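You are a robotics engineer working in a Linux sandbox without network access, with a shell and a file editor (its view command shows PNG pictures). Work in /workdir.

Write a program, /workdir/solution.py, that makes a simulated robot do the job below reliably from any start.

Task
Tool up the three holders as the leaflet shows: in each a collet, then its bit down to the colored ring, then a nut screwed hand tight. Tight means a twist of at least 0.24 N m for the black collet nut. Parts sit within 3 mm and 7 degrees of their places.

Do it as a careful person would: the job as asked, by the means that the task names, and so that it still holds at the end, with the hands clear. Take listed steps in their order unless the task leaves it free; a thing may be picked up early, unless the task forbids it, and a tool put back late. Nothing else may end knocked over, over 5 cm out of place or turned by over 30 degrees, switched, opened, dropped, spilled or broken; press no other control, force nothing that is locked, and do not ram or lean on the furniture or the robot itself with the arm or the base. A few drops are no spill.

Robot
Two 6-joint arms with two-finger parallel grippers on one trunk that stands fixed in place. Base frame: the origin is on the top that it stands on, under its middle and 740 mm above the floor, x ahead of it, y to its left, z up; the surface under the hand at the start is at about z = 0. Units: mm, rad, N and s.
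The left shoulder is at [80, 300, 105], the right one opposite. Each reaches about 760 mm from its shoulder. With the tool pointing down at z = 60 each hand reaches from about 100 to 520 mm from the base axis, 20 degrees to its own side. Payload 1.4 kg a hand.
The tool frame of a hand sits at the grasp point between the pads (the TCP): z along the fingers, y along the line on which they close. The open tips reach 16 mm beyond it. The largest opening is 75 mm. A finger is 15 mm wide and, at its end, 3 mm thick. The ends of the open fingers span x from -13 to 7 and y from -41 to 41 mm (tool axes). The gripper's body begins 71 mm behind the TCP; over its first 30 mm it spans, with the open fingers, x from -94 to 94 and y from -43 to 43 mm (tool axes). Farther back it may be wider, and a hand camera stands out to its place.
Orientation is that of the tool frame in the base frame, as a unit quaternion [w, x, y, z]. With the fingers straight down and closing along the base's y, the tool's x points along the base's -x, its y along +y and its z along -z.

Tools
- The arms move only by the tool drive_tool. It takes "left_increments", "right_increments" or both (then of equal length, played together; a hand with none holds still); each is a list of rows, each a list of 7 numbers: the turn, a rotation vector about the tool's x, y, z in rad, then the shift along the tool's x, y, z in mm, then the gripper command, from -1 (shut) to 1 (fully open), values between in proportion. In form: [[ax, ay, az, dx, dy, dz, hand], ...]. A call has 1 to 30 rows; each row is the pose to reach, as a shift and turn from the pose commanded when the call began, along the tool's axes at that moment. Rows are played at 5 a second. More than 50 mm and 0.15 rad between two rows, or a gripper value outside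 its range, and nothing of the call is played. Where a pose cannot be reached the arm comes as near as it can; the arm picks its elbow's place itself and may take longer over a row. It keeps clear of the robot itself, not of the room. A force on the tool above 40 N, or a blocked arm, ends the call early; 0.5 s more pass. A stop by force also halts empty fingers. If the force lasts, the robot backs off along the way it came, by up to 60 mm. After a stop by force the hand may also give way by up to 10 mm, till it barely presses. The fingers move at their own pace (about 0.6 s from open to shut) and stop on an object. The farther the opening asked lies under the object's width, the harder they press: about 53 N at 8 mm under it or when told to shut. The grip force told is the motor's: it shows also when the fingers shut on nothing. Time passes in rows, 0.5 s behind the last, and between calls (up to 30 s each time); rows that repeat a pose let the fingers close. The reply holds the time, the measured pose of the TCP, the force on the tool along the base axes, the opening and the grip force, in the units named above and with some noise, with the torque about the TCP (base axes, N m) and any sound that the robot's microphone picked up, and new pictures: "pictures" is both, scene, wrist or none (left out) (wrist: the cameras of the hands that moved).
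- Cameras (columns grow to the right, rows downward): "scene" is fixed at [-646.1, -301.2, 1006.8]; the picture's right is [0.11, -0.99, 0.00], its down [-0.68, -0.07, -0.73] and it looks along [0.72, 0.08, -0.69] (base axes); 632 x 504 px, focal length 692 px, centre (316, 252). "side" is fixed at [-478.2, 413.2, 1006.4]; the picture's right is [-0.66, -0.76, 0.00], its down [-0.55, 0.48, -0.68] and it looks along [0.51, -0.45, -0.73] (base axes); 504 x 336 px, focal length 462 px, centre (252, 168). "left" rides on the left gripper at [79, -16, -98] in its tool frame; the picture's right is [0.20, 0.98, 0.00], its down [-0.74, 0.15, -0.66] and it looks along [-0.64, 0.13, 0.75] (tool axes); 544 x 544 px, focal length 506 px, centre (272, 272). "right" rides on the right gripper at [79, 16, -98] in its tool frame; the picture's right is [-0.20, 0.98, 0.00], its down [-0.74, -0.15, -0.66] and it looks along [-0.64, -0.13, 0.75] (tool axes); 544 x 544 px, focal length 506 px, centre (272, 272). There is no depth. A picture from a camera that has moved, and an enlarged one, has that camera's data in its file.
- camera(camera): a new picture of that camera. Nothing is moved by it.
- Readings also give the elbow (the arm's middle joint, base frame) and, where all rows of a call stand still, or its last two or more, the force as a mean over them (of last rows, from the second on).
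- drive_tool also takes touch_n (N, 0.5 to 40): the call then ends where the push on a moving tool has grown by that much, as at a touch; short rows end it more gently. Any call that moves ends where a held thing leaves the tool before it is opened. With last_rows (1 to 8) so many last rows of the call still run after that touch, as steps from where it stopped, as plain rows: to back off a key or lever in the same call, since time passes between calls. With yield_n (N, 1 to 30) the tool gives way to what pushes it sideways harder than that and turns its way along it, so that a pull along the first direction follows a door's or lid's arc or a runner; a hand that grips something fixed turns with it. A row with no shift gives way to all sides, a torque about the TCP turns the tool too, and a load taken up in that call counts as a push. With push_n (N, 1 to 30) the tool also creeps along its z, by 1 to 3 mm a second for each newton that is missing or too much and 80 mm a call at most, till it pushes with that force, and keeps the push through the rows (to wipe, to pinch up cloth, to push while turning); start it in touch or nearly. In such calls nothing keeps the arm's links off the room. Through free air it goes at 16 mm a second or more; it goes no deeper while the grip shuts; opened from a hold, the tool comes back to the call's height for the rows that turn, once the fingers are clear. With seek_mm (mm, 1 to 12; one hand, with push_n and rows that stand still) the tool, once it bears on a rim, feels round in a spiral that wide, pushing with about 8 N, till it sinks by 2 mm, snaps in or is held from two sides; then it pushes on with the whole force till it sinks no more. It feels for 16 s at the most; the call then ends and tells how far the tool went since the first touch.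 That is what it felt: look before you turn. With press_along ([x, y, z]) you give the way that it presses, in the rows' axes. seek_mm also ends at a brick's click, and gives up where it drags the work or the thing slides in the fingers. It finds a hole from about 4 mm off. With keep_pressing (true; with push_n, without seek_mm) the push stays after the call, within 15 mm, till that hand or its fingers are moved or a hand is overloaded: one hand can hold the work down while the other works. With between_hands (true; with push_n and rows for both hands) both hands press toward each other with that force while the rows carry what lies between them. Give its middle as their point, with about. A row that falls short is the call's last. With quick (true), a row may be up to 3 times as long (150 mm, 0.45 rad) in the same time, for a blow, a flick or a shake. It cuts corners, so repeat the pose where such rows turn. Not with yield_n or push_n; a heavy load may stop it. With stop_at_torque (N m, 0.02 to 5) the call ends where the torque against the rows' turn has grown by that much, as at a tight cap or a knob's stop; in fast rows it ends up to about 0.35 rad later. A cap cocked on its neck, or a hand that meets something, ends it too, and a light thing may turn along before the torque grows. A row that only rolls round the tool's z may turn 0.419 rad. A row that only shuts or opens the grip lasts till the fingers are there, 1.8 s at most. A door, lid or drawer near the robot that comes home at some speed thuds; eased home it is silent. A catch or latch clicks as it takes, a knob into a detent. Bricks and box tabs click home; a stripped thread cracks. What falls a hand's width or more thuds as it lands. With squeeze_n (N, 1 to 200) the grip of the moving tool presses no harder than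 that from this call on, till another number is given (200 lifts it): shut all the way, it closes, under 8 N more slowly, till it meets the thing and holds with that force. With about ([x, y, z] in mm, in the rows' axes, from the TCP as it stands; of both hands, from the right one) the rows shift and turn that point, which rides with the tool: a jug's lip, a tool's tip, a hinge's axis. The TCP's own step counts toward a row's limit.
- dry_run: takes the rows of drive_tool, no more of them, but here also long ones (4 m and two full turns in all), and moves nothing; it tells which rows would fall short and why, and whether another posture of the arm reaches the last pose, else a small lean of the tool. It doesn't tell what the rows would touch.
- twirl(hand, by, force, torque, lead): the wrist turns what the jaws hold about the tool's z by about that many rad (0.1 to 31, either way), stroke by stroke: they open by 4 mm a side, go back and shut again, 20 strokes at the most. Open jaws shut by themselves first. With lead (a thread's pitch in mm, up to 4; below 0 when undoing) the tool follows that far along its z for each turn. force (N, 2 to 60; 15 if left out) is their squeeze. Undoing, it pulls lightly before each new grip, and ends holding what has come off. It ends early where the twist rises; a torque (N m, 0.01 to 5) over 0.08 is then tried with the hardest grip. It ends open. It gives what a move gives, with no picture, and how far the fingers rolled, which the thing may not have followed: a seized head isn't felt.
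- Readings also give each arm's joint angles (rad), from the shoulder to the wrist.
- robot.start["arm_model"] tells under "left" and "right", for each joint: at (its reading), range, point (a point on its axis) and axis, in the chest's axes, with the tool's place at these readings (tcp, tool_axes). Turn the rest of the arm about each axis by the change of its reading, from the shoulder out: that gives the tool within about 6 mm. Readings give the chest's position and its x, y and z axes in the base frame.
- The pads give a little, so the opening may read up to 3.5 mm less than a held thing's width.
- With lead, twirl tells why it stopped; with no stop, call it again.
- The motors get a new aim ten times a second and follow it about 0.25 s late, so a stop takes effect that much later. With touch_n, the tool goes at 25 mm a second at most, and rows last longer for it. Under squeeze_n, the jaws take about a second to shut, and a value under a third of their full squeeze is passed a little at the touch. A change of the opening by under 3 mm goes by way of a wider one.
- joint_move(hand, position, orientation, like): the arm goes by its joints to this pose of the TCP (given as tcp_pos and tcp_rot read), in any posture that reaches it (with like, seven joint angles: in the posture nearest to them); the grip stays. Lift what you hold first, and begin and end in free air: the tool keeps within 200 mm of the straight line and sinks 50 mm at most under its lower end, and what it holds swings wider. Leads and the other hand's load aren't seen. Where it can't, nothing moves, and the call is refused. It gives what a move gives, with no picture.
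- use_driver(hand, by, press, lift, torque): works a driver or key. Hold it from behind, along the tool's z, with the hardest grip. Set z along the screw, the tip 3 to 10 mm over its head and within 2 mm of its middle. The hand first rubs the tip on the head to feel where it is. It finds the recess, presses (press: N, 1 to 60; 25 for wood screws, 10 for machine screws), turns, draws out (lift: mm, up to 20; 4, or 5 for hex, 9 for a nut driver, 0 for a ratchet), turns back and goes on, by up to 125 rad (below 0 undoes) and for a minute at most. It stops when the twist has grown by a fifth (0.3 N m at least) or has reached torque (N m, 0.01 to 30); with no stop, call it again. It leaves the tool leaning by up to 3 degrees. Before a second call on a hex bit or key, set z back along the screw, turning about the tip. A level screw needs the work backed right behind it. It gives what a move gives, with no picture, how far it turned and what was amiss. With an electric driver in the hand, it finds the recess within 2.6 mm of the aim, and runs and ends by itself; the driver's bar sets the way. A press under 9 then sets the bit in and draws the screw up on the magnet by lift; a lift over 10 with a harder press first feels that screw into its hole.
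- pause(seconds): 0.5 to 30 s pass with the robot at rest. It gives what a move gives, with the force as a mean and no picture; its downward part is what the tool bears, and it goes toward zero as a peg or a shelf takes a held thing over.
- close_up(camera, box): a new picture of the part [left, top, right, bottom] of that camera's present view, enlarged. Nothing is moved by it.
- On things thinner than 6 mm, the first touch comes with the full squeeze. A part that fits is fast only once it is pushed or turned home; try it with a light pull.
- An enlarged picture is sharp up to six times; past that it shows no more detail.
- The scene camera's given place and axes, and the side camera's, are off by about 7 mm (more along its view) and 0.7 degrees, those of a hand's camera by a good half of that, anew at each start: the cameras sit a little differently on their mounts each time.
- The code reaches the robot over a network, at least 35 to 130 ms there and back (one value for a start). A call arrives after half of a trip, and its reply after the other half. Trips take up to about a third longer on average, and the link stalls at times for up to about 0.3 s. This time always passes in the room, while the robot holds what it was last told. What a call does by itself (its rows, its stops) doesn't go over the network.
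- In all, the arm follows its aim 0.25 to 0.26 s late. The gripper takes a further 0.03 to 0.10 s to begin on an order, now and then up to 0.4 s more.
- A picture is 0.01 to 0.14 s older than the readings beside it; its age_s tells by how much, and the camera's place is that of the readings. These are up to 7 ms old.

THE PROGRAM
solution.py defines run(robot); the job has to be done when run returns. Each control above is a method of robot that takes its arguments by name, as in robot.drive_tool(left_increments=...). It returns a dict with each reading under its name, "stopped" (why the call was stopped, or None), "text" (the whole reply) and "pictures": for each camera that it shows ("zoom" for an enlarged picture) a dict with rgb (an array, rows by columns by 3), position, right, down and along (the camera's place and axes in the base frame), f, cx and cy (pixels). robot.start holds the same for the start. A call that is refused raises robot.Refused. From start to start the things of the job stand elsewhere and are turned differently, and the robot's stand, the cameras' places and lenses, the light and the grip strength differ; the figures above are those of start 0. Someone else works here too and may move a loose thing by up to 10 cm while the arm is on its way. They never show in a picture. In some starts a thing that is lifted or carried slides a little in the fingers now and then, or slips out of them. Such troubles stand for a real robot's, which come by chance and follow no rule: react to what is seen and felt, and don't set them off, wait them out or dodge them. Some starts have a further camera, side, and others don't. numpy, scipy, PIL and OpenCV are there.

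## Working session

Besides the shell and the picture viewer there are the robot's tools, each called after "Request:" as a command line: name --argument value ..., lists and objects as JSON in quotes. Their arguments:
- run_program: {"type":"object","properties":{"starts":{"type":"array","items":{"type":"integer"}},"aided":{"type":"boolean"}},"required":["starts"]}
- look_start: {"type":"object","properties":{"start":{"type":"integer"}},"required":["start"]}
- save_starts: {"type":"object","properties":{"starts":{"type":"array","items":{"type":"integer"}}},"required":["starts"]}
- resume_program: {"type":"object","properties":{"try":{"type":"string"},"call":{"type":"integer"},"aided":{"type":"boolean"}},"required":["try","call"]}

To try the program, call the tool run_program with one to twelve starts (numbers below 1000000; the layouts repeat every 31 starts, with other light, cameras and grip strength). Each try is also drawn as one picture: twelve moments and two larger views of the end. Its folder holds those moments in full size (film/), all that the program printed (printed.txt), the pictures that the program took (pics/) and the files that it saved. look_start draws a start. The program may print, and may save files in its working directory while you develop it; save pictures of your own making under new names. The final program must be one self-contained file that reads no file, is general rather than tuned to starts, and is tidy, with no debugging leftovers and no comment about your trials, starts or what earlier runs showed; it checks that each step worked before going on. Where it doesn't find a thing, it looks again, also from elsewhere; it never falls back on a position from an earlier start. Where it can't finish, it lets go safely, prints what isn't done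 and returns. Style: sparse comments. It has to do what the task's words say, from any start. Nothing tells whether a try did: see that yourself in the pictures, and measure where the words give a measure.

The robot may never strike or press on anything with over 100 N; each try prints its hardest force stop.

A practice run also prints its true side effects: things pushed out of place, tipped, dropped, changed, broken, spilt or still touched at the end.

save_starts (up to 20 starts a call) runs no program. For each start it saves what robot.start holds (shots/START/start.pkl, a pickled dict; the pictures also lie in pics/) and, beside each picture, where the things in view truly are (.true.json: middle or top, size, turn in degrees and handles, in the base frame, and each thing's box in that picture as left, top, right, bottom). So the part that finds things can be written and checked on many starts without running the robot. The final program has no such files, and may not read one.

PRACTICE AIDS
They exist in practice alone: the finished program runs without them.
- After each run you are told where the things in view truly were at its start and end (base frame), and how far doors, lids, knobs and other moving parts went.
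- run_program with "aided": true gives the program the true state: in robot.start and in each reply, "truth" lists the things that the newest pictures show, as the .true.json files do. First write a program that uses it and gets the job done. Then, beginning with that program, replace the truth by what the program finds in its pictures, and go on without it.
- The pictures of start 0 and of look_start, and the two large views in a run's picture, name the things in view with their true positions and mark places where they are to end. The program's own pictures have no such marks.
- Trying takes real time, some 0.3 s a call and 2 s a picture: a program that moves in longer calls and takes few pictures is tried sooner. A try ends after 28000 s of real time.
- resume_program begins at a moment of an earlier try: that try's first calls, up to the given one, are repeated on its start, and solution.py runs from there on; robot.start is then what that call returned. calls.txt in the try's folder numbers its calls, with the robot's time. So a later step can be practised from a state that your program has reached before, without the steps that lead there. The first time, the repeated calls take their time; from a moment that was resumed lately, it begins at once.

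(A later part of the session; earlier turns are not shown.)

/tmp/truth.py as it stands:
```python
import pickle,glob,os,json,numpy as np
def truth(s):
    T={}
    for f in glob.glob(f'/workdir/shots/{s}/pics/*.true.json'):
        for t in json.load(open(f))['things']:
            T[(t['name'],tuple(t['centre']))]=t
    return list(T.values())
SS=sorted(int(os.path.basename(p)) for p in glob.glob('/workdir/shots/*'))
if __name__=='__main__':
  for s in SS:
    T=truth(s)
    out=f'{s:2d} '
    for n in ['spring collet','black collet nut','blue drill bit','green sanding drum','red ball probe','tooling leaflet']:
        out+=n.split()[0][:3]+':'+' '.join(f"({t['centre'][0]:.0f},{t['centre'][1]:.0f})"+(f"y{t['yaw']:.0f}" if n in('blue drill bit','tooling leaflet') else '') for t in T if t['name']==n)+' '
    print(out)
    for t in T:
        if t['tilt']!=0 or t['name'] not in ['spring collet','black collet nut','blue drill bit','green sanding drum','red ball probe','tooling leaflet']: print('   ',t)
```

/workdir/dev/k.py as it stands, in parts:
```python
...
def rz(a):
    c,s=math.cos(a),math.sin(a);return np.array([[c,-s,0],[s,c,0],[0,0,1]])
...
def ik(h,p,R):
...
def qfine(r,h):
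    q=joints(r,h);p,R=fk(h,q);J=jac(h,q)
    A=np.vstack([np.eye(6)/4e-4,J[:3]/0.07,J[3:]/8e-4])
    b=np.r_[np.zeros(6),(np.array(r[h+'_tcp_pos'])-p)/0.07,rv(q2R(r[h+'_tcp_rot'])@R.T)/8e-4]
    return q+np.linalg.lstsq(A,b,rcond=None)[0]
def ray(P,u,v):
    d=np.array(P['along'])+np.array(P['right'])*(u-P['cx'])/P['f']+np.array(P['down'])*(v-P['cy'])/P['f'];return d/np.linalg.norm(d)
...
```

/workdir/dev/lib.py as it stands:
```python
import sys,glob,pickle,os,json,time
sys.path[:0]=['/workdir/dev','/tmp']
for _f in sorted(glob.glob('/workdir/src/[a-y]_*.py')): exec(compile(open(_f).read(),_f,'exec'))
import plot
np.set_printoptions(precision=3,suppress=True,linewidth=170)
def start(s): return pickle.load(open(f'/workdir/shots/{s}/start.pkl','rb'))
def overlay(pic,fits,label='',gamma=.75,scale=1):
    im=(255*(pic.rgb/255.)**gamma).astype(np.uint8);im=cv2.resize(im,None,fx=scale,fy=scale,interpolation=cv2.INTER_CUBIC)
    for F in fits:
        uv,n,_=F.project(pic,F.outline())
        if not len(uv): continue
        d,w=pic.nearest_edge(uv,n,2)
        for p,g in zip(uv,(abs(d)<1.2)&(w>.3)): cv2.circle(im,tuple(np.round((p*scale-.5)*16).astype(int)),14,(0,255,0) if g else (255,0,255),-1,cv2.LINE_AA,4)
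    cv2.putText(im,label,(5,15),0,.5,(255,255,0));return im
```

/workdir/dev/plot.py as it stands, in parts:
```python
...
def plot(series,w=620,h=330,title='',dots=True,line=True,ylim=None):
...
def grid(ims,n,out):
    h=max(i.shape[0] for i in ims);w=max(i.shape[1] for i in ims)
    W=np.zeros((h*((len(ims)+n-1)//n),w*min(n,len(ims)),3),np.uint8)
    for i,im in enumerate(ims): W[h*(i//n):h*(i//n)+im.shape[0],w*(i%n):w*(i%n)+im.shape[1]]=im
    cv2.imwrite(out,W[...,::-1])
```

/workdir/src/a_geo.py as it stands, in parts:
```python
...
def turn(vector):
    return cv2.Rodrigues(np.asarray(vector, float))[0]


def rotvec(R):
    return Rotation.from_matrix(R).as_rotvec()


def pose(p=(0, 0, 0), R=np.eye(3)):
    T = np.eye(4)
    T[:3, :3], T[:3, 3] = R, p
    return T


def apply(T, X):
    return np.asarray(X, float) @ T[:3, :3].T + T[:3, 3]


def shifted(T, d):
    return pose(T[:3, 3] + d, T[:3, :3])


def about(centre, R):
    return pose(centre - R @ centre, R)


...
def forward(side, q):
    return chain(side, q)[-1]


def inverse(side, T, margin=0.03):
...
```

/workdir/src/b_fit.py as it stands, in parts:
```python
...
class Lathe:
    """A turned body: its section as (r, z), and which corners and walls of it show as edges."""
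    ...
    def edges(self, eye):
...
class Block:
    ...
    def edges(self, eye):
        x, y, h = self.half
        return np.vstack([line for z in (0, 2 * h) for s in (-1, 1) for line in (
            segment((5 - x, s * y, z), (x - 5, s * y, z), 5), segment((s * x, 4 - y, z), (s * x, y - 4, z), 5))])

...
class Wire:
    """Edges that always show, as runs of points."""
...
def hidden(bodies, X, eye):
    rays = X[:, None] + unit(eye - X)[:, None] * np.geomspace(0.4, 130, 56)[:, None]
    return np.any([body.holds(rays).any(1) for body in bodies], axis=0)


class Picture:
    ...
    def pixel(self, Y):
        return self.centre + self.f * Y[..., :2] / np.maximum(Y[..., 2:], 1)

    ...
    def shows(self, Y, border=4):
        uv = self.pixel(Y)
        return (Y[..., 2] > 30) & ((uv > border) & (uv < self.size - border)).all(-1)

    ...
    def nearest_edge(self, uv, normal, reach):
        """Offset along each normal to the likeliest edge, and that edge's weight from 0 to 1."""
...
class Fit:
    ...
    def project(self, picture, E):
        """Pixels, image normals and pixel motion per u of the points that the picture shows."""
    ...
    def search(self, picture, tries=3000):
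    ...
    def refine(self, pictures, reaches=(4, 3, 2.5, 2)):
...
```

View /workdir/v/a.png

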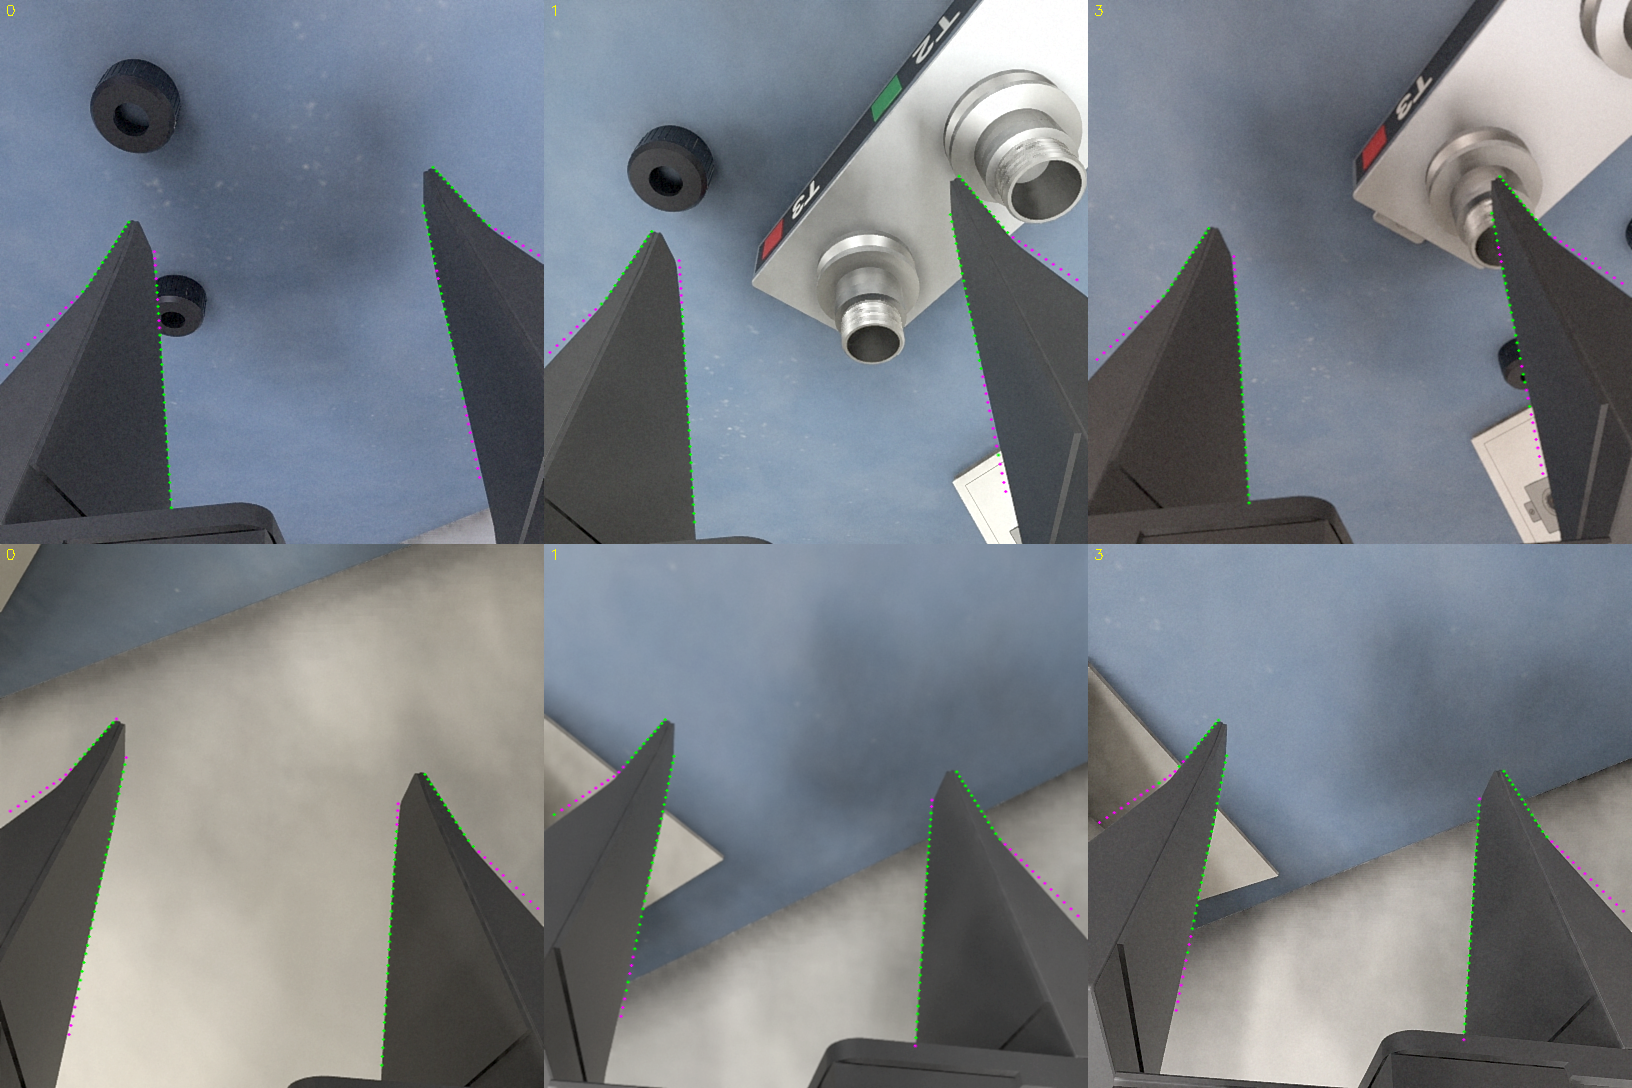

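```bash
cd /workdir/dev; cat >> lib.py <<'E'
def bundle(P,names,items,reaches,damp=.3):
    """items: (make(P)->bodies, fit, pictures)"""
    for reach in reaches:
        n=len(names);H=np.eye(n)*damp;b=np.zeros(n);sc=[];cache={}
        for make,F,pics in items:
            if make not in cache: cache[make]=(make(P),[make({**P,a:P[a]+1e-4}) for a in names])
            F.bodies,var=cache[make];F.refine(pics,(reach,));sc.append(F.score)
            T=F.T;eye=inv(T)[:3,3];ed=lambda B:np.vstack([x.edges(eye) for x in B]);E=ed(F.bodies)
            v=~hidden(F.bodies,E[:,:3],eye)
            if F.covered: v&=~F.covered(apply(T,E[:,:3]))
            D=[ed(B) for B in var];D=[(d if d.shape==E.shape else E)[v] for d in D];E=E[v]
            Hs=np.zeros((n+6,n+6));bs=np.zeros(n+6)
            for pic in pics:
                k=pic.shows(apply(T,E[:,:3]));uv,nn,J=F.project(pic,E)
                if not len(uv): continue
                d,w=pic.nearest_edge(uv,nn,reach);w=w/(1+(d/(.6*reach))**2)**2
                A=np.hstack([np.array([((pic.pixel(apply(T,x[k,:3]))-uv)*nn).sum(1)*1e4 for x in D]).T,(J*nn[:,None]).sum(2)])
                Hs+=A.T@(A*w[:,None]);bs+=A.T@(w*d)
            Hs[n:,n:]+=2*np.eye(6);bs[n:]-=2*F.u;K=Hs[:n,n:]@inv(Hs[n:,n:])
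            H+=Hs[:n,:n]-K@Hs[n:,:n];b+=bs[:n]-K@bs[n:]
        dx=np.linalg.solve(H,b)
        for a,d in zip(names,dx): P[a]+=d
        print(reach,np.mean(sc).round(3),np.min(sc).round(2),abs(dx).max().round(3))
    print({a:(round(float(P[a]),2),round(float(s),2)) for a,s in zip(names,np.sqrt(np.diag(inv(H)))*.5)})
    for make,F,pics in items: F.bodies=make(P);F.refine(pics,(2,2))
    print(np.array([F.score for _,F,_ in items]).round(2))
E
cat > t2.py <<'E'
from lib import *
from truth import SS
MOUNT={'right':pose((78.6,16.2,-97.1),turn(np.radians([-29.478,-36.243,96.799]))),'left':pose((78.6,-16.3,-98.1),turn(np.radians([-34.35,-27.981,74.687])))}
P=dict(ay=1.9,ax=7.,az=15.,ex=7.5,ey=6.7,ez=-11.5,fx=13,fy=19.,fz=-50.,cx=-5.,cz=16.,dx=-45.,dz=-40.,bx=5.5,bz=16.,cy=0.,dy=0.,by=0.,mx=-17.,my=0.,mz=3.)
def runs(P,g=75):
    out=[]
    for s in(-1,1):
        f=lambda k:(P[k+'x'],s*(g/2+P[k+'y']),P[k+'z'])
        out+=[[f('f'),f('e'),f('a')],[f('b'),f('c'),f('m'),f('d')]]
    return out
items=[];mk={}
def add(pic,h,g):
    g=round(g)
    if g not in mk: mk[g]=lambda P:[Wire(runs(P,g),1.7)]
    items.append((mk[g],Fit(mk[g](P),inv(MOUNT[h]),MOUNT[h][:3,3],np.diag([3.2,3.2,3.2,.005,.005,.005])).search(pic).refine([pic]),[pic]));H.append(h)
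H=[]
for h in('right','left'):
  for s in SS: add(Picture(start(s)['pictures'][h]),h,75)
for l in pickle.load(open('/workdir/runs/009_start1/log.pkl','rb')):
    if l['tag']=='finger' and l['r']['right_finger_gap']>40: add(Picture(l['r']['pictures']['right']),'right',l['r']['right_finger_gap'])
N=[k for k in P if k not in('fz','dz','az','bx','mz')]
bundle(P,['fy','dx','cx','ey'],items,[10,10,8,6])
bundle(P,N,items,[5,4,3,3,2,2,2],damp=3)
O=np.array([np.r_[inv(F.T)[:3,3]-MOUNT[h][:3,3],np.degrees(rotvec(inv(F.T)[:3,:3]@MOUNT[h][:3,:3].T))] for h,(_,F,_) in zip(H,items)])
n=len(SS);print(O[:n].mean(0),O[:n].std(0),O[n:2*n].mean(0),O[n:2*n].std(0));print(O[1],O[2*n:])
plot.grid([overlay(items[k][2][0],[items[k][1]]) for k in(0,1,2,n,n+1,-1)],3,'/workdir/v/a.png')
E
python3 t2.py
```

```text
10 0.812 0.68 3.422
10 0.949 0.75 0.118
8 0.949 0.78 0.01
6 0.95 0.77 0.034
{'fy': (15.53, 0.02), 'dx': (-45.11, 0.02), 'cx': (-5.24, 0.03), 'ey': (6.03, 0.01)}
[0.97 0.93 0.84 0.91 0.98 0.9  0.94 0.9  0.93 0.91 0.96 0.92 0.9  0.9  0.98 0.99 0.94 0.95 0.99 0.95 0.93 0.96 0.99 0.94 0.96 0.88 0.96 0.99 0.98 0.99 0.99 0.98 0.94
 0.95 0.91 0.88 0.9  0.97 0.96 0.92 0.86 0.95 0.9  0.89 0.88 0.94 0.91 0.93 0.87 0.92 0.99 0.94 0.92 0.97 0.94 0.98 0.95 0.89 0.9  0.89 0.96 0.93 0.94 0.99 0.97 0.81
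 0.97 0.89 0.96 0.91 0.9  0.97 0.89 0.92 0.91 0.82 0.68]
5 0.948 0.72 5.743
4 0.875 0.72 2.002
3 0.973 0.87 0.915
3 0.973 0.85 0.653
2 0.971 0.86 0.499
2 0.971 0.87 0.402
2 0.971 0.89 0.331
{'ay': (2.99, 0.06), 'ax': (6.67, 0.1), 'ex': (6.76, 0.1), 'ey': (7.6, 0.05), 'ez': (-11.21, 0.09), 'fx': (6.98, 0.12), 'fy': (23.57, 0.11), 'cx': (-4.35, 0.11), 'cz': (16.03, 0.1), 'dx': (-55.49, 0.15), 'bz': (15.95, 0.11), 'cy': (0.12, 0.04), 'dy': (2.79, 0.05), 'by': (0.07, 0.05), 'mx': (-16.28, 0.13), 'my': (0.1, 0.04)}
[0.96 1.   0.95 0.98 0.97 0.96 0.99 0.97 0.96 0.95 0.97 0.97 0.98 0.99 0.98 1.   0.97 1.   0.99 0.98 0.98 1.   0.98 0.98 0.98 0.96 0.96 0.98 0.98 0.98 0.97 0.98 0.97
 1.   0.98 0.94 0.97 1.   0.98 0.96 0.93 0.98 0.97 0.96 0.98 0.96 0.95 0.98 0.95 0.98 1.   0.95 0.96 0.98 0.95 0.98 0.98 0.95 0.97 0.97 0.99 0.96 0.99 0.98 0.97 0.93
 0.98 0.99 0.98 0.97 0.89 0.98 0.96 0.93 1.   1.   1.  ]
[ 0.438 -0.602  0.309 -0.025  0.019  0.047] [2.97  2.672 3.318 0.187 0.142 0.175] [ 0.356 -0.434  0.412 -0.012 -0.001  0.037] [4.032 2.725 3.616 0.14  0.129 0.142]
[-2.916  2.487  5.345 -0.05   0.073  0.08 ] [[-2.862  2.444  5.343 -0.066  0.053  0.069]
 [-2.812  2.493  5.286 -0.046  0.05   0.066]
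 [-2.74   2.491  5.107 -0.041  0.051  0.044]]
```

```bash
cd /workdir/src; cat > c_things.py <<'E'

# ---------------------------------------------------------------- the hand and the things

def finger_points(side, gap):
    points = np.array([(7, 23.6, -50), (6.8, 7.6, -11.2), (6.7, 3, 15),
                       (5.5, 0, 16), (-4.4, 0, 16), (-16.3, 0, 3), (-55.5, 2.8, -40),
                       (7, 0, -11), (7, 0, -68), (7, 24, -68), (-75, 3, -68)])
    return (points + (0, gap / 2, 0)) * (1, side, 1)

E
cd ../dev; cat > t3.py <<'E'
from lib import *
def mk(P):
    g=lambda *k:tuple(P[x] if isinstance(x,str) else x for x in k)
    return g
def holder(P,at):
    g=mk(P)
    return Lathe([g(0,'H'),g('rf','H2'),g('rf','z1'),(19.5,34.6),g('rf','z2'),g('rf','z3'),g('rb0','z3'),g('rb','z4'),g('rt0','z4'),g('rt','z5'),g('rm','z6'),(7.5,50),(0,50)],[1,2,4,5,6,7,8,9,10],[6,8],at)
def rack(P): return [Block(P['L'],P['W'],P['H'])]+[holder(P,(x,0,0)) for x in(-85,0,85)]
def bit(P,k,at):
    g=mk(P)
    low=[(0,-23),(2.4,-23),(3,-22),(3,0),g('rr',0),g('rr','zr')]
    if k==0: return Lathe(low+[g('d0','zr'),g('d0','d1'),(0,45)],[4,5,7],[4,6],at)
    if k==1: return Lathe(low+[g(3,'zr'),g(3,'m0'),g('mr','m0'),g('mr','m1'),(0,39)],[4,5,8,9],[4,8],at)
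    return Lathe(low+[g('p0','zr'),g('p0',33.5),(4,36),(4,38),(0,41)],[4,5],[4,6],at)
def stand(P): return [Block(P['sL'],P['sW'],P['sH'])]+[bit(P,k,(x,0,P[f'b{k}'])) for k,x in enumerate((0,50,-50))]+[Lathe([(0,20),(P['rs'],20),(P['rs'],P['zs']),(0,P['zs'])],[2],at=(s*P['sx'],0,0)) for s in(-1,1)]
def collet(P):
    g=mk(P)
    return [Lathe([g('c0','cz0'),g('c1','cz1'),g('c1b','cz1b'),(8.6,23),g(8.6,'cz2'),g('c2','cz2'),g('c2','cz3'),g('c3',31),g('c4',31),g('c5','cz5'),(3,1)],[0,1,5,6,7,8,9],[0,5])]
def nut(P):
    g=mk(P)
    return [Lathe([g('n0',0),g('n1','nz1'),g('n1','nz2'),g('n2',21),g('n3',21),g('n3',18),(12.5,18),(12.5,0)],[1,2,3,4],[1])]
P=dict(L=250.,W=80.,H=26.,H2=26.6,rf=23.,z1=30.6,z2=38.6,z3=42.6,rb0=14.5,rb=15.,z4=60.6,rt0=11.6,rt=12.3,z5=74.,rm=10.55,z6=74.6,
 sL=147.4,sW=29.5,sH=25.1,b0=25.6,b1=25.6,b2=25.6,rr=5.9,zr=8.5,d0=3.,d1=43.,m0=16.5,mr=6.,m1=37.,p0=1.8,rs=4.5,zs=25.5,sx=65.7,
 c0=7.4,cz0=0.,c1=10.,cz1=22.,c1b=9.5,cz1b=22.9,c2=10.05,cz2=25.,cz3=30.,c3=9.3,c4=4.1,c5=3.1,cz5=30.,n0=16.,n1=16.9,nz1=.3,nz2=18.,n2=15.,n3=7.2)
MT=pose(np.array((78.6,16.2,-97.1))+(-2.9,2.5,5.3),turn(np.radians([-29.478,-36.243,96.799])))
def cover(gap):
    m=np.zeros((544,544),np.uint8);px=lambda Y:272+505.9*Y[:,:2]/Y[:,2:]
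    for s in(-1,1):
        uv=px(apply(inv(MT),finger_points(s,gap)))
        for ix in([1,2,3,4,5,7],[0,1,5,6,7,8,9,10]): cv2.fillConvexPoly(m,cv2.convexHull(np.int32(uv[ix])),1)
    m[495:]=1;m=cv2.dilate(m,np.ones((7,7)))
    def f(Y):
        u=np.clip(px(Y),0,543).astype(int);return m[u[:,1],u[:,0]]>0
    return f
V=[]
for l in pickle.load(open('/workdir/runs/009_start1/log.pkl','rb')):
    S=l['r'].get('pictures',{})
    if l['tag']=='look': V.append(dict(pics=[Picture(S['right'])],r=l['r']))
    elif l['tag']=='finger': break
    elif 'zoom' in S: V[-1]['pics'].append(Picture(S['zoom']))
W={'rack':(rack,pose((417.1,-219.2,0),rz(-math.pi/4))),'stand':(stand,pose((261.6,7.1,0),rz(-math.pi/4))),'c1':(collet,pose((414,-106,0))),'n1':(nut,pose((422,-361,0))),'c2':(collet,pose((380,10,0)))}
use={'rack':range(9),'stand':range(13,19),'c1':[4,11,12],'n1':[9,10],'c2':[]}
if __name__=='__main__':
  items=[];cv=cover(75);tags=[]
  for k,v in enumerate(V):
    pic=v['pics'][0];cam=pic.pose@pose((-2.9,2.5,5.3))
    for name,(make,T) in W.items():
        if k not in use[name]: continue
        t=time.time();G=inv(pic.pose)@T;Z=v['pics'][1].ray([272,272])
        piv=apply(inv(G),Z*200) if name in('rack','stand') else (0,0,15)
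        F=Fit(make(P),G,piv,np.diag([11,11,8,.035,.035,.035]),cv).search(pic,20000)
        F=Fit(make(P),F.T,piv,np.diag([2,2,3,.02,.02,.02]),cv).search(pic).refine([pic]);s0=F.score
        F=Fit(make(P),F.T,piv,np.diag([1,1,2,.02,.02,.02]),cv).search(v['pics'][1]).refine(v['pics'])
        print(k,name,round(s0,2),round(F.score,2),F.count,round(time.time()-t,2));items.append((make,F,v['pics']));tags.append((k,name))
  bundle(P,[k for k in P if k not in('n0','c1b','cz1b','cz0','nz1')],items,[5,4,4,3,3,2,2],damp=3)
  pickle.dump((P,[(t,F.T) for t,(_,F,_) in zip(tags,items)]),open('/tmp/t3.pkl','wb'))
  plot.grid([overlay(p[1],[F],str(t)) for t,(_,F,p) in zip(tags,items) if t in[(4,'rack'),(5,'rack'),(8,'rack'),(9,'n1'),(10,'n1'),(11,'c1'),(12,'c1'),(14,'stand'),(17,'stand')]],3,'/workdir/v/a.png')
E
python3 t3.py
```

```text
0 rack 0.84 0.83 1391 0.47
1 rack 0.84 0.82 1427 0.47
2 rack 0.85 0.84 1385 0.47
3 rack 0.82 0.79 1349 0.46
4 rack 0.85 0.81 1337 0.46
4 c1 0.83 0.63 303 0.15
5 rack 0.82 0.79 866 0.44
6 rack 0.82 0.8 1039 0.45
7 rack 0.78 0.79 848 0.45
8 rack 0.89 0.87 1078 0.45
9 n1 0.93 0.86 386 0.3
10 n1 0.85 0.9 358 0.3
11 c1 0.77 0.61 478 0.32
12 c1 0.82 0.67 460 0.32
13 stand 0.93 0.85 620 0.38
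14 stand 0.91 0.87 642 0.38
15 stand 0.91 0.85 645 0.38
16 stand 0.91 0.88 550 0.38
17 stand 0.95 0.92 506 0.38
18 stand 0.9 0.86 535 0.37
5 0.792 0.61 1.274
4 0.833 0.68 0.333
4 0.843 0.72 0.218
3 0.852 0.71 0.083
3 0.854 0.7 0.172
2 0.856 0.68 0.186
2 0.863 0.75 0.081
{'L': (249.99, 0.05), 'W': (80.11, 0.01), 'H': (25.91, 0.04), 'H2': (26.44, 0.04), 'rf': (22.97, 0.0), 'z1': (30.38, 0.04), 'z2': (38.42, 0.04), 'z3': (42.46, 0.04), 'rb0': (14.7, 0.01), 'rb': (15.02, 0.01), 'z4': (60.51, 0.05), 'rt0': (11.88, 0.01), 'rt': (12.53, 0.0), 'z5': (73.6, 0.05), 'rm': (10.57, 0.0), 'z6': (74.4, 0.05), 'sL': (147.41, 0.05), 'sW': (29.27, 0.01), 'sH': (25.06, 0.04), 'b0': (26.27, 0.05), 'b1': (26.32, 0.05), 'b2': (26.33, 0.06), 'rr': (5.94, 0.0), 'zr': (8.39, 0.02), 'd0': (3.0, 0.0), 'd1': (41.36, 0.04), 'm0': (16.02, 0.04), 'mr': (5.97, 0.01), 'm1': (36.57, 0.04), 'p0': (1.8, 0.01), 'rs': (4.47, 0.01), 'zs': (25.79, 0.05), 'sx': (65.61, 0.01), 'c0': (7.52, 0.02), 'c1': (10.14, 0.02), 'cz1': (22.26, 0.04), 'c2': (10.08, 0.02), 'cz2': (23.64, 0.03), 'cz3': (30.08, 0.02), 'c3': (9.42, 0.02), 'c4': (4.25, 0.01), 'c5': (3.15, 0.01), 'cz5': (29.41, 0.02), 'n1': (17.19, 0.02), 'nz2': (17.92, 0.02), 'n2': (15.25, 0.02), 'n3': (7.31, 0.01)}
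[0.85 0.83 0.84 0.8  0.85 0.83 0.83 0.82 0.79 0.87 0.88 0.89 0.75 0.83 0.95 0.94 0.94 0.94 0.95 0.93]
```

View /workdir/v/a.png

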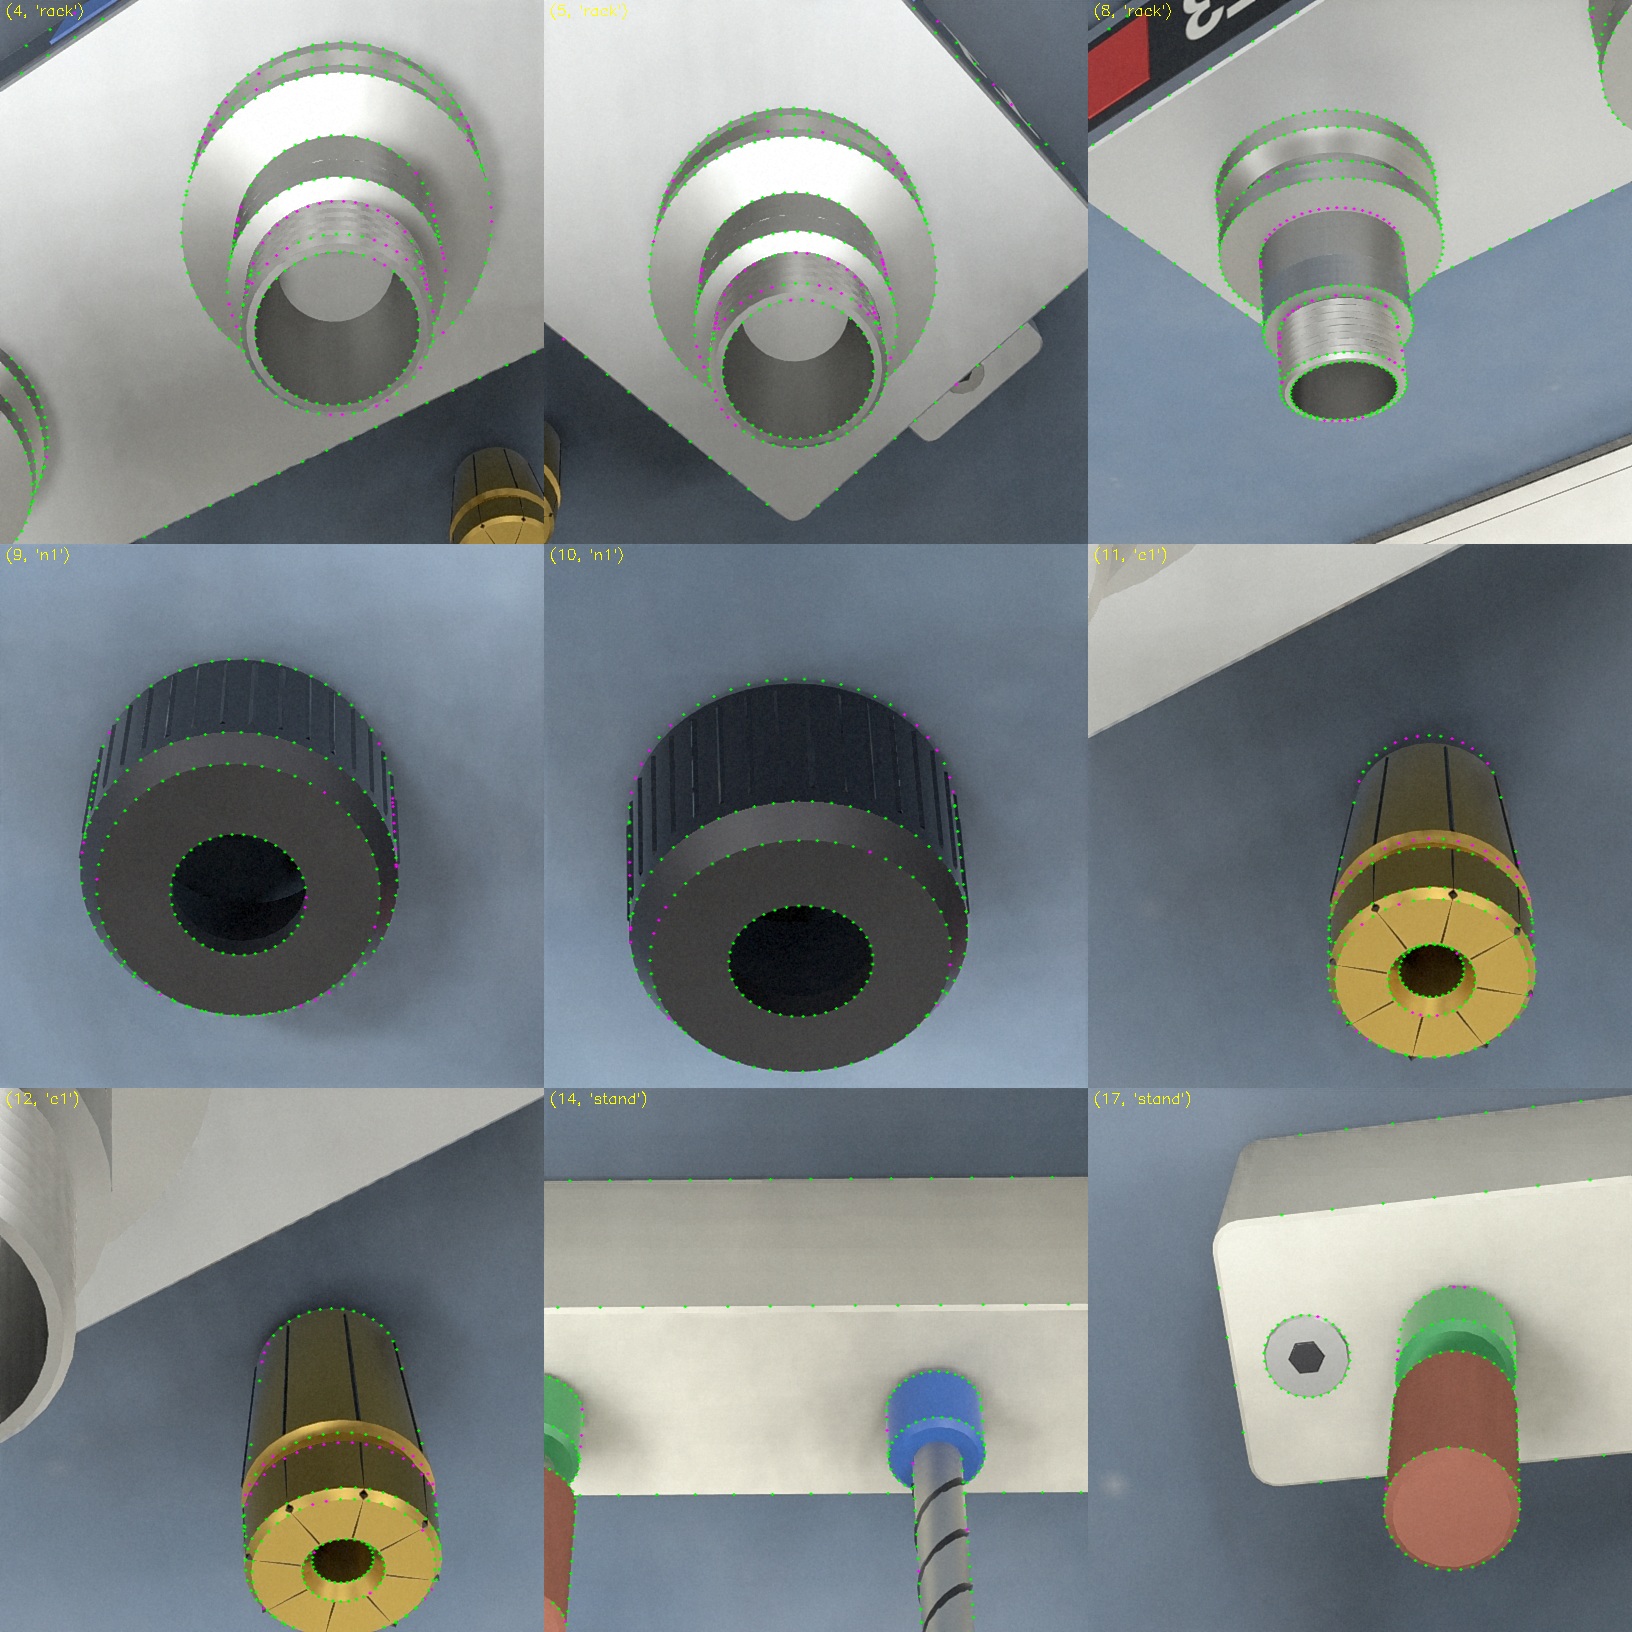

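```bash
cd /workdir/dev; cat > t4.py <<'E'
from t3 import *
from scipy.optimize import least_squares
P,Fs=pickle.load(open('/tmp/t3.pkl','rb'))
D=[]
for (k,name),T in Fs:
    v=V[k];r=v['r'];q=np.array(r['right_joint angles'])[[0,1,3,4,5,6]]
    M0=pose((78.6,16.2,-97.1),MT[:3,:3]);tool=v['pics'][0].pose@inv(M0)
    D.append((k,name,q,inverse(1,tool,0),T,apply(inv(T),v['pics'][1].ray([272,272])*200)))
    print(k,name,q,(D[-1][3]-q)*1000)
Q0=np.array([.4,.3,1.4,1.3,1.57,0])
def res(t,which):
    o=[]
    for k,name,q,qc,T,piv in D:
        q=(q,qc)[which];o0=np.array([60,-300,0.])
        C=shifted(about(o0,turn(t[21:24])),t[18:21])@forward(1,q+t[:6]+t[12:18]*(q-Q0))@MT@pose(t[6:9],turn(t[9:12]))
        A=C@T;B=W[name][1]
        if name=='rack': B=B@pose((t[24],t[25],0),rz(t[26]))
        if name in('rack','stand'): o.append(np.r_[apply(A,piv)-apply(B,piv),rotvec(A[:3,:3]@B[:3,:3].T)*150])
        else: o.append(np.r_[(apply(A,(0,0,15))-apply(B,(0,0,15)))*.3,0,0,0])
    return np.array(o)
for which in(0,1):
 for name,gs,bs in [('plain',1e-5,1e-3),('gain',.03,1e-3),('base',1e-5,1),('both',.03,1)]:
    S=np.r_[[.05]*6,[.5]*3,[.006]*3,[gs]*6,[10*bs]*3,[.02*bs]*3,5,5,.003]
    s=least_squares(lambda u:np.r_[res(u*S,which).ravel()/.4,u],np.zeros(27),loss='soft_l1');t=s.x*S
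    print(which,name,s.cost,res(t,which).std(0));print(t[:24].reshape(4,6),t[24:])
    if name in('both',): print(res(t,which))
E
python3 t4.py
```

```text
0 rack [ 0.229  0.229  1.543  1.227  1.55  -0.014] [-2.405  1.336 -0.607 -0.607  0.32  -2.415]
1 rack [ 0.225 -0.075  1.937  0.873  1.548 -0.019] [-0.733 -1.373  0.82  -1.235 -0.922 -1.99 ]
2 rack [ 0.18   0.204  1.541  1.265  1.456 -0.852] [-1.833  2.055 -0.32  -0.078 -1.058 -2.6  ]
3 rack [0.23  0.323 1.375 1.37  1.62  0.922] [-1.736  2.414 -2.146 -0.902 -0.144 -3.378]
4 rack [0.428 0.384 1.312 1.428 1.593 0.016] [-2.709  1.008  0.156 -1.448 -0.241 -3.425]
4 c1 [0.428 0.384 1.312 1.428 1.593 0.016] [-2.709  1.008  0.156 -1.448 -0.241 -3.425]
5 rack [ 0.567  0.29   1.433  1.438  1.588 -1.157] [-2.544 -0.771  2.632 -0.649  0.705 -3.833]
6 rack [ 0.061  0.415  1.281  1.285  1.573 -0.042] [-1.14   3.058 -3.373 -0.982 -1.018 -2.776]
7 rack [0.133 0.476 1.1   1.452 1.702 0.984] [-1.606  2.854 -4.44   0.389  0.055 -0.538]
8 rack [-0.101 -0.148  1.822  0.929  1.34  -0.365] [-1.472 -0.085 -0.186 -0.245 -1.125 -3.199]
9 n1 [-0.148  0.335  1.424  1.279  1.552  0.007] [-0.788  2.38  -1.877  0.113  0.142 -2.24 ]
10 n1 [-0.159 -0.093  1.831  0.99   1.557  0.005] [-2.022  1.911  0.836 -2.402 -1.371 -1.853]
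11 c1 [0.52  0.311 1.386 1.253 1.587 0.077] [-0.813  0.044  0.342 -0.708 -0.596 -2.465]
12 c1 [0.517 0.023 1.695 1.014 1.59  0.077] [-1.815 -0.929  0.674 -0.935 -1.001 -1.977]
13 stand [0.998 0.457 1.22  1.447 1.588 0.054] [-0.789 -1.129  1.916 -0.55  -0.578 -2.054]
14 stand [ 1.004 -0.016  1.681  1.145  1.595  0.059] [-2.423 -1.454  3.265 -1.392 -0.741 -2.311]
15 stand [0.967 0.436 1.243 1.442 1.588 0.599] [-2.553 -1.7    4.292 -2.261  0.101 -2.567]
16 stand [ 1.026  0.471  1.232  1.456  1.587 -0.525] [-1.113 -1.539  3.494 -2.382  0.207 -3.439]
17 stand [0.855 0.492 1.197 1.449 1.587 0.051] [-1.927 -1.4    2.486 -1.104  0.414 -1.685]
18 stand [1.122 0.586 1.056 1.473 1.585 0.065] [-1.237 -1.314  4.914 -2.566  0.064 -1.745]
0 plain 218.8663585646441 [0.865 2.604 1.294 1.162 0.462 0.512]
[[-0.009  0.018  0.005  0.018  0.036 -0.052]
 [ 0.006  3.866 -0.113  0.009  0.001  0.001]
 [-0.    -0.     0.    -0.     0.    -0.   ]
 [ 0.001  0.001  0.     0.    -0.    -0.   ]] [ 5.741 -8.479 -0.002]
0 gain 115.38201849163801 [0.772 0.797 0.696 1.222 0.321 0.514]
[[ 0.009  0.035 -0.026  0.035  0.033 -0.049]
 [ 0.221  0.56   0.066  0.005  0.002 -0.005]
 [-0.035 -0.008  0.021  0.021  0.023  0.001]
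 [ 0.001 -0.    -0.    -0.    -0.     0.   ]] [-1.779 -0.871  0.024]
0 base 70.54768944043789 [0.667 0.72  0.801 0.323 0.304 0.411]
[[ 0.008  0.008  0.008  0.045  0.029 -0.033]
 [ 0.111  1.007  0.099  0.004  0.001 -0.002]
 [-0.     0.     0.    -0.     0.     0.   ]
 [14.412  4.672 -5.746  0.003 -0.015  0.001]] [-0.366  1.277  0.002]
0 both 63.27744851869369 [0.587 0.59  0.744 0.406 0.334 0.328]
[[ 0.011  0.016 -0.014  0.056  0.029 -0.035]
 [ 0.102  0.814  0.237  0.005 -0.    -0.003]
 [-0.007  0.006  0.011  0.004  0.015  0.   ]
 [12.428  3.251 -7.692  0.004 -0.014  0.002]] [-0.59   1.351  0.007]
[[ 0.203  0.551  1.014 -0.39   0.065  0.405]
 [ 0.061 -0.423 -0.022 -0.096  0.226 -0.333]
 [-0.008 -1.329  0.178  0.024  0.444 -0.201]
 [-0.41   0.183  0.108 -0.298  0.354 -0.073]
 [-2.055  0.652  0.925 -0.156  1.004  0.445]
 [-1.183  0.353 -0.053  0.     0.     0.   ]
 [-0.134 -0.024  2.015  0.032 -0.319  0.303]
 [ 0.294 -1.08  -0.242 -0.066  0.308 -0.637]
 [ 0.443  0.24   0.138 -0.37  -0.113  0.378]
 [ 0.042  0.044  0.066  0.96   0.131 -0.156]
 [-0.313  0.254 -0.66   0.     0.     0.   ]
 [-0.649  0.2   -0.19   0.     0.     0.   ]
 [-0.574  0.001  0.633  0.     0.     0.   ]
 [ 0.092 -0.384  0.021  0.     0.     0.   ]
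 [-0.298 -0.447 -1.053  0.212  0.159  0.276]
 [ 0.398  1.259 -0.426  0.838 -0.651  0.341]
 [ 0.041 -0.452 -0.863  0.532  0.22  -0.598]
 [-0.328  0.77   0.05   0.73  -0.438  0.54 ]
 [ 0.356 -0.055 -1.44   0.575  0.001 -0.27 ]
 [ 0.32  -0.25   0.072  0.781 -0.109 -0.25 ]]
1 plain 216.57857729272362 [0.813 2.428 1.481 1.101 0.49  0.499]
[[-0.007  0.021 -0.003  0.023  0.035 -0.05 ]
 [-0.054  3.383 -0.075  0.009 -0.     0.001]
 [-0.    -0.     0.    -0.     0.    -0.   ]
 [ 0.001  0.001  0.     0.     0.    -0.   ]] [ 5.992 -7.332 -0.001]
1 gain 107.4904869635325 [0.682 0.763 0.628 1.19  0.348 0.498]
[[ 0.01   0.038 -0.03   0.036  0.031 -0.048]
 [ 0.159  0.433 -0.003  0.005 -0.    -0.005]
 [-0.034 -0.014  0.017  0.018  0.025  0.001]
 [ 0.    -0.    -0.    -0.    -0.     0.   ]] [-1.238 -0.146  0.025]
1 base 69.18264894456374 [0.635 0.686 0.744 0.319 0.332 0.423]
[[ 0.008  0.007  0.007  0.047  0.029 -0.035]
 [ 0.003  1.069  0.146  0.004 -0.001 -0.001]
 [-0.     0.     0.    -0.     0.    -0.   ]
 [13.581  5.827 -5.909  0.003 -0.014  0.001]] [-0.567  1.17   0.002]
1 both 63.42506577176955 [0.587 0.581 0.686 0.4   0.344 0.336]
[[ 0.01   0.017 -0.015  0.057  0.029 -0.036]
 [ 0.033  0.781  0.321  0.005 -0.002 -0.002]
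 [-0.007  0.002  0.009  0.003  0.014 -0.   ]
 [11.668  4.07  -7.386  0.004 -0.013  0.002]] [-0.621  1.373  0.007]
[[ 0.332  0.139  0.917 -0.558  0.119  0.26 ]
 [-0.048  0.022  0.318 -0.115  0.161 -0.286]
 [ 0.04  -1.061 -0.248  0.116  0.626 -0.271]
 [-0.366  0.266  0.037 -0.322  0.507  0.084]
 [-1.734  0.448  0.795 -0.145  0.994  0.427]
 [-1.103  0.301 -0.09   0.     0.     0.   ]
 [-0.148 -0.12   1.836  0.032 -0.266  0.313]
 [ 0.851 -0.892 -0.217 -0.03   0.147 -0.521]
 [ 0.383  0.22   0.43  -0.369 -0.085  0.117]
 [-0.086 -0.003  0.101  0.815  0.202 -0.106]
 [-0.394  0.237 -0.694  0.     0.     0.   ]
 [-0.716  0.182 -0.418  0.     0.     0.   ]
 [-0.645  0.116  0.668  0.     0.     0.   ]
 [ 0.083 -0.329  0.076  0.     0.     0.   ]
 [-0.641 -0.159 -0.678  0.262  0.227  0.409]
 [ 0.457  1.25  -0.776  0.639 -0.514  0.254]
 [ 0.08  -0.879 -0.872  0.429  0.302 -0.623]
 [-0.22   1.313  0.157  0.934 -0.53   0.812]
 [ 0.434 -0.211 -1.092  0.568 -0.085 -0.353]
 [ 0.268 -0.264  0.005  0.716 -0.092 -0.228]]
```

```bash
cd /workdir; cat dev/x3.py; echo ------; cat dev/x2.py; ls runs/008_start1 runs/007_start1; cat runs/008_start1/printed.txt | cut -c1-200 | head -90
```

```text
def main(robot):
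    A=Arm(robot,'right');A.rec(robot.start,'start');d=math.radians
    A.show=lambda tag:None
    p,R=polar(d(-20),400,150),ori(d(-20),d(20))
    A.jm(p,R);q0=ik('right',p,R);rng=np.random.default_rng(1)
    band=np.array([.009,.026,.019,.021,.02,.016])
    def to(qs,tag,**kw):
        try: A.play([(*fk('right',q),1) for q in qs],tag,**kw);LOG[-1]['qs']=qs
        except robot.Refused as e: print(tag,e)
    for i in range(90):
        q=qfine(A.last,'right')
        sg=np.where(np.abs(q-q0)>0.03,np.sign(q0-q),rng.choice([-1,1],6))
        a=sg*band*rng.uniform(0.8,2.3,6)
        if i>=50: a*=rng.random(6)<0.35
        to([q+a,q],'pulse')
    for i in range(20):
        t=q0+rng.uniform(-.02,.02,6);sg=np.array([1,1,-1,1,1,1]) if i<10 else np.array([1,1,-1,-1,-1,1])
        to([t]+[t+band*sg*(-1)**k*a for k,a in enumerate(np.linspace(2.0,0.9,12 if i%2 else 24))]+[t],'dither')
------

def run(robot):
    A=Arm(robot,'right');A.rec(robot.start,'start');d=math.radians
    A.show=lambda tag:None
    p,R=polar(d(-20),400,150),ori(d(-20),d(20))
    A.jm(p,R);q0=ik('right',p,R)
    def to(dq,n=1,tag=''):
        pp,RR=fk('right',q0+dq);A.play([(pp,RR,1)]*n,tag)
    sg=np.array([1,1,-1,1,1,1])
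    for x in list(np.arange(0,0.05,0.003))+list(np.arange(0.05,-0.05,-0.003))+list(np.arange(-0.05,0.05,0.003)):
        to(sg*x,1,'ramp')
    for i in range(6): A.rec(robot.pause(seconds=1.0),'pause')
    for x in [0.02,-0.02,-0.06,-0.02,0.02,0.06,0.07,0.08,0.04,0,-0.04,-0.05,-0.06]:
        to(sg*x,1,'step');A.rec(robot.pause(seconds=1.0),'pause')
    for j in range(6):
        for x in list(np.arange(0,0.06,0.006))+list(np.arange(0.06,-0.06,-0.006))+list(np.arange(-0.06,0.001,0.006)):
            e=np.zeros(6);e[j]=x;to(e,1,f'j{j}')
    save()
runs/007_start1:
calls.txt
film
film.png
pics
printed.txt
solution.py

runs/008_start1:
calls.txt
film
film.png
log.pkl
pics
printed.txt
solution.py
dither row 3 steps farther than a row can; nothing moved
dither row 3 steps farther than a row can; nothing moved
dither row 3 steps farther than a row can; nothing moved
dither row 3 steps farther than a row can; nothing moved
dither row 3 steps farther than a row can; nothing moved
dither row 3 steps farther than a row can; nothing moved
dither row 3 steps farther than a row can; nothing moved
dither row 3 steps farther than a row can; nothing moved
dither row 3 steps farther than a row can; nothing moved
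dither row 3 steps farther than a row can; nothing moved
```

```bash
cd /workdir/dev; cat > p1.py <<'E'
from k import *
import plot
ims=[];D={}
for s in(1,8):
    L=pickle.load(open(f'/workdir/runs/008_start{s}/log.pkl','rb'));d=[]
    for a,b in zip(L,L[1:]):
        if b['tag']=='pulse':
            q0,q1=qfine(a['r'],'right'),qfine(b['r'],'right');d.append(np.r_[b['qs'][0]-b['qs'][1],q1-q0])
    D[s]=np.array(d)*1000
    print(np.diff([l['r']['time'] for l in L[2:12]]))
for j in range(6): ims.append(plot.plot([(D[s][:,j],D[s][:,6+j]) for s in D],title=f'j{j+1}',line=False,w=540,h=300))
for s in (1,):
    L=[l for l in pickle.load(open(f'/workdir/runs/006_start{s}/log.pkl','rb'))]
    print(set(l['tag'] for l in L))
import os
for f in ['007_start1','007_start8','006_start1','006_start8']:
    if os.path.exists(f'/workdir/runs/{f}/log.pkl'):
        L=pickle.load(open(f'/workdir/runs/{f}/log.pkl','rb'));print(f,set(l['tag'] for l in L))
        R=[l for l in L if l['tag']=='ramp']
        if R: D[f]=np.array([np.r_[ik('right',l['cp'],l['cR']),qfine(l['r'],'right')] for l in R])*1000
K=[k for k in D if isinstance(k,str)]
for j in range(6): ims.append(plot.plot([(D[k][:,j]-D[k][0,j],D[k][:,6+j]-D[k][0,j]) for k in K],title=f'j{j+1}',w=540,h=300))
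plot.grid(ims,3,'/workdir/v/a.png')
E
python3 p1.py
```

```text
[0.9 1.  0.9 1.  1.  1.  1.  0.9 1. ]
[1.  1.  0.9 1.1 1.  0.9 1.  0.9 1. ]
{'', 'start', 'pause', 'j1', 'j5', 'j4', 'ramp', 'j2', 'j0', 'step', 'j3'}
006_start1 {'', 'start', 'pause', 'j1', 'j5', 'j4', 'ramp', 'j2', 'j0', 'step', 'j3'}
006_start8 {'', 'start', 'pause', 'j1', 'j5', 'j4', 'ramp', 'j2', 'j0', 'step', 'j3'}
```

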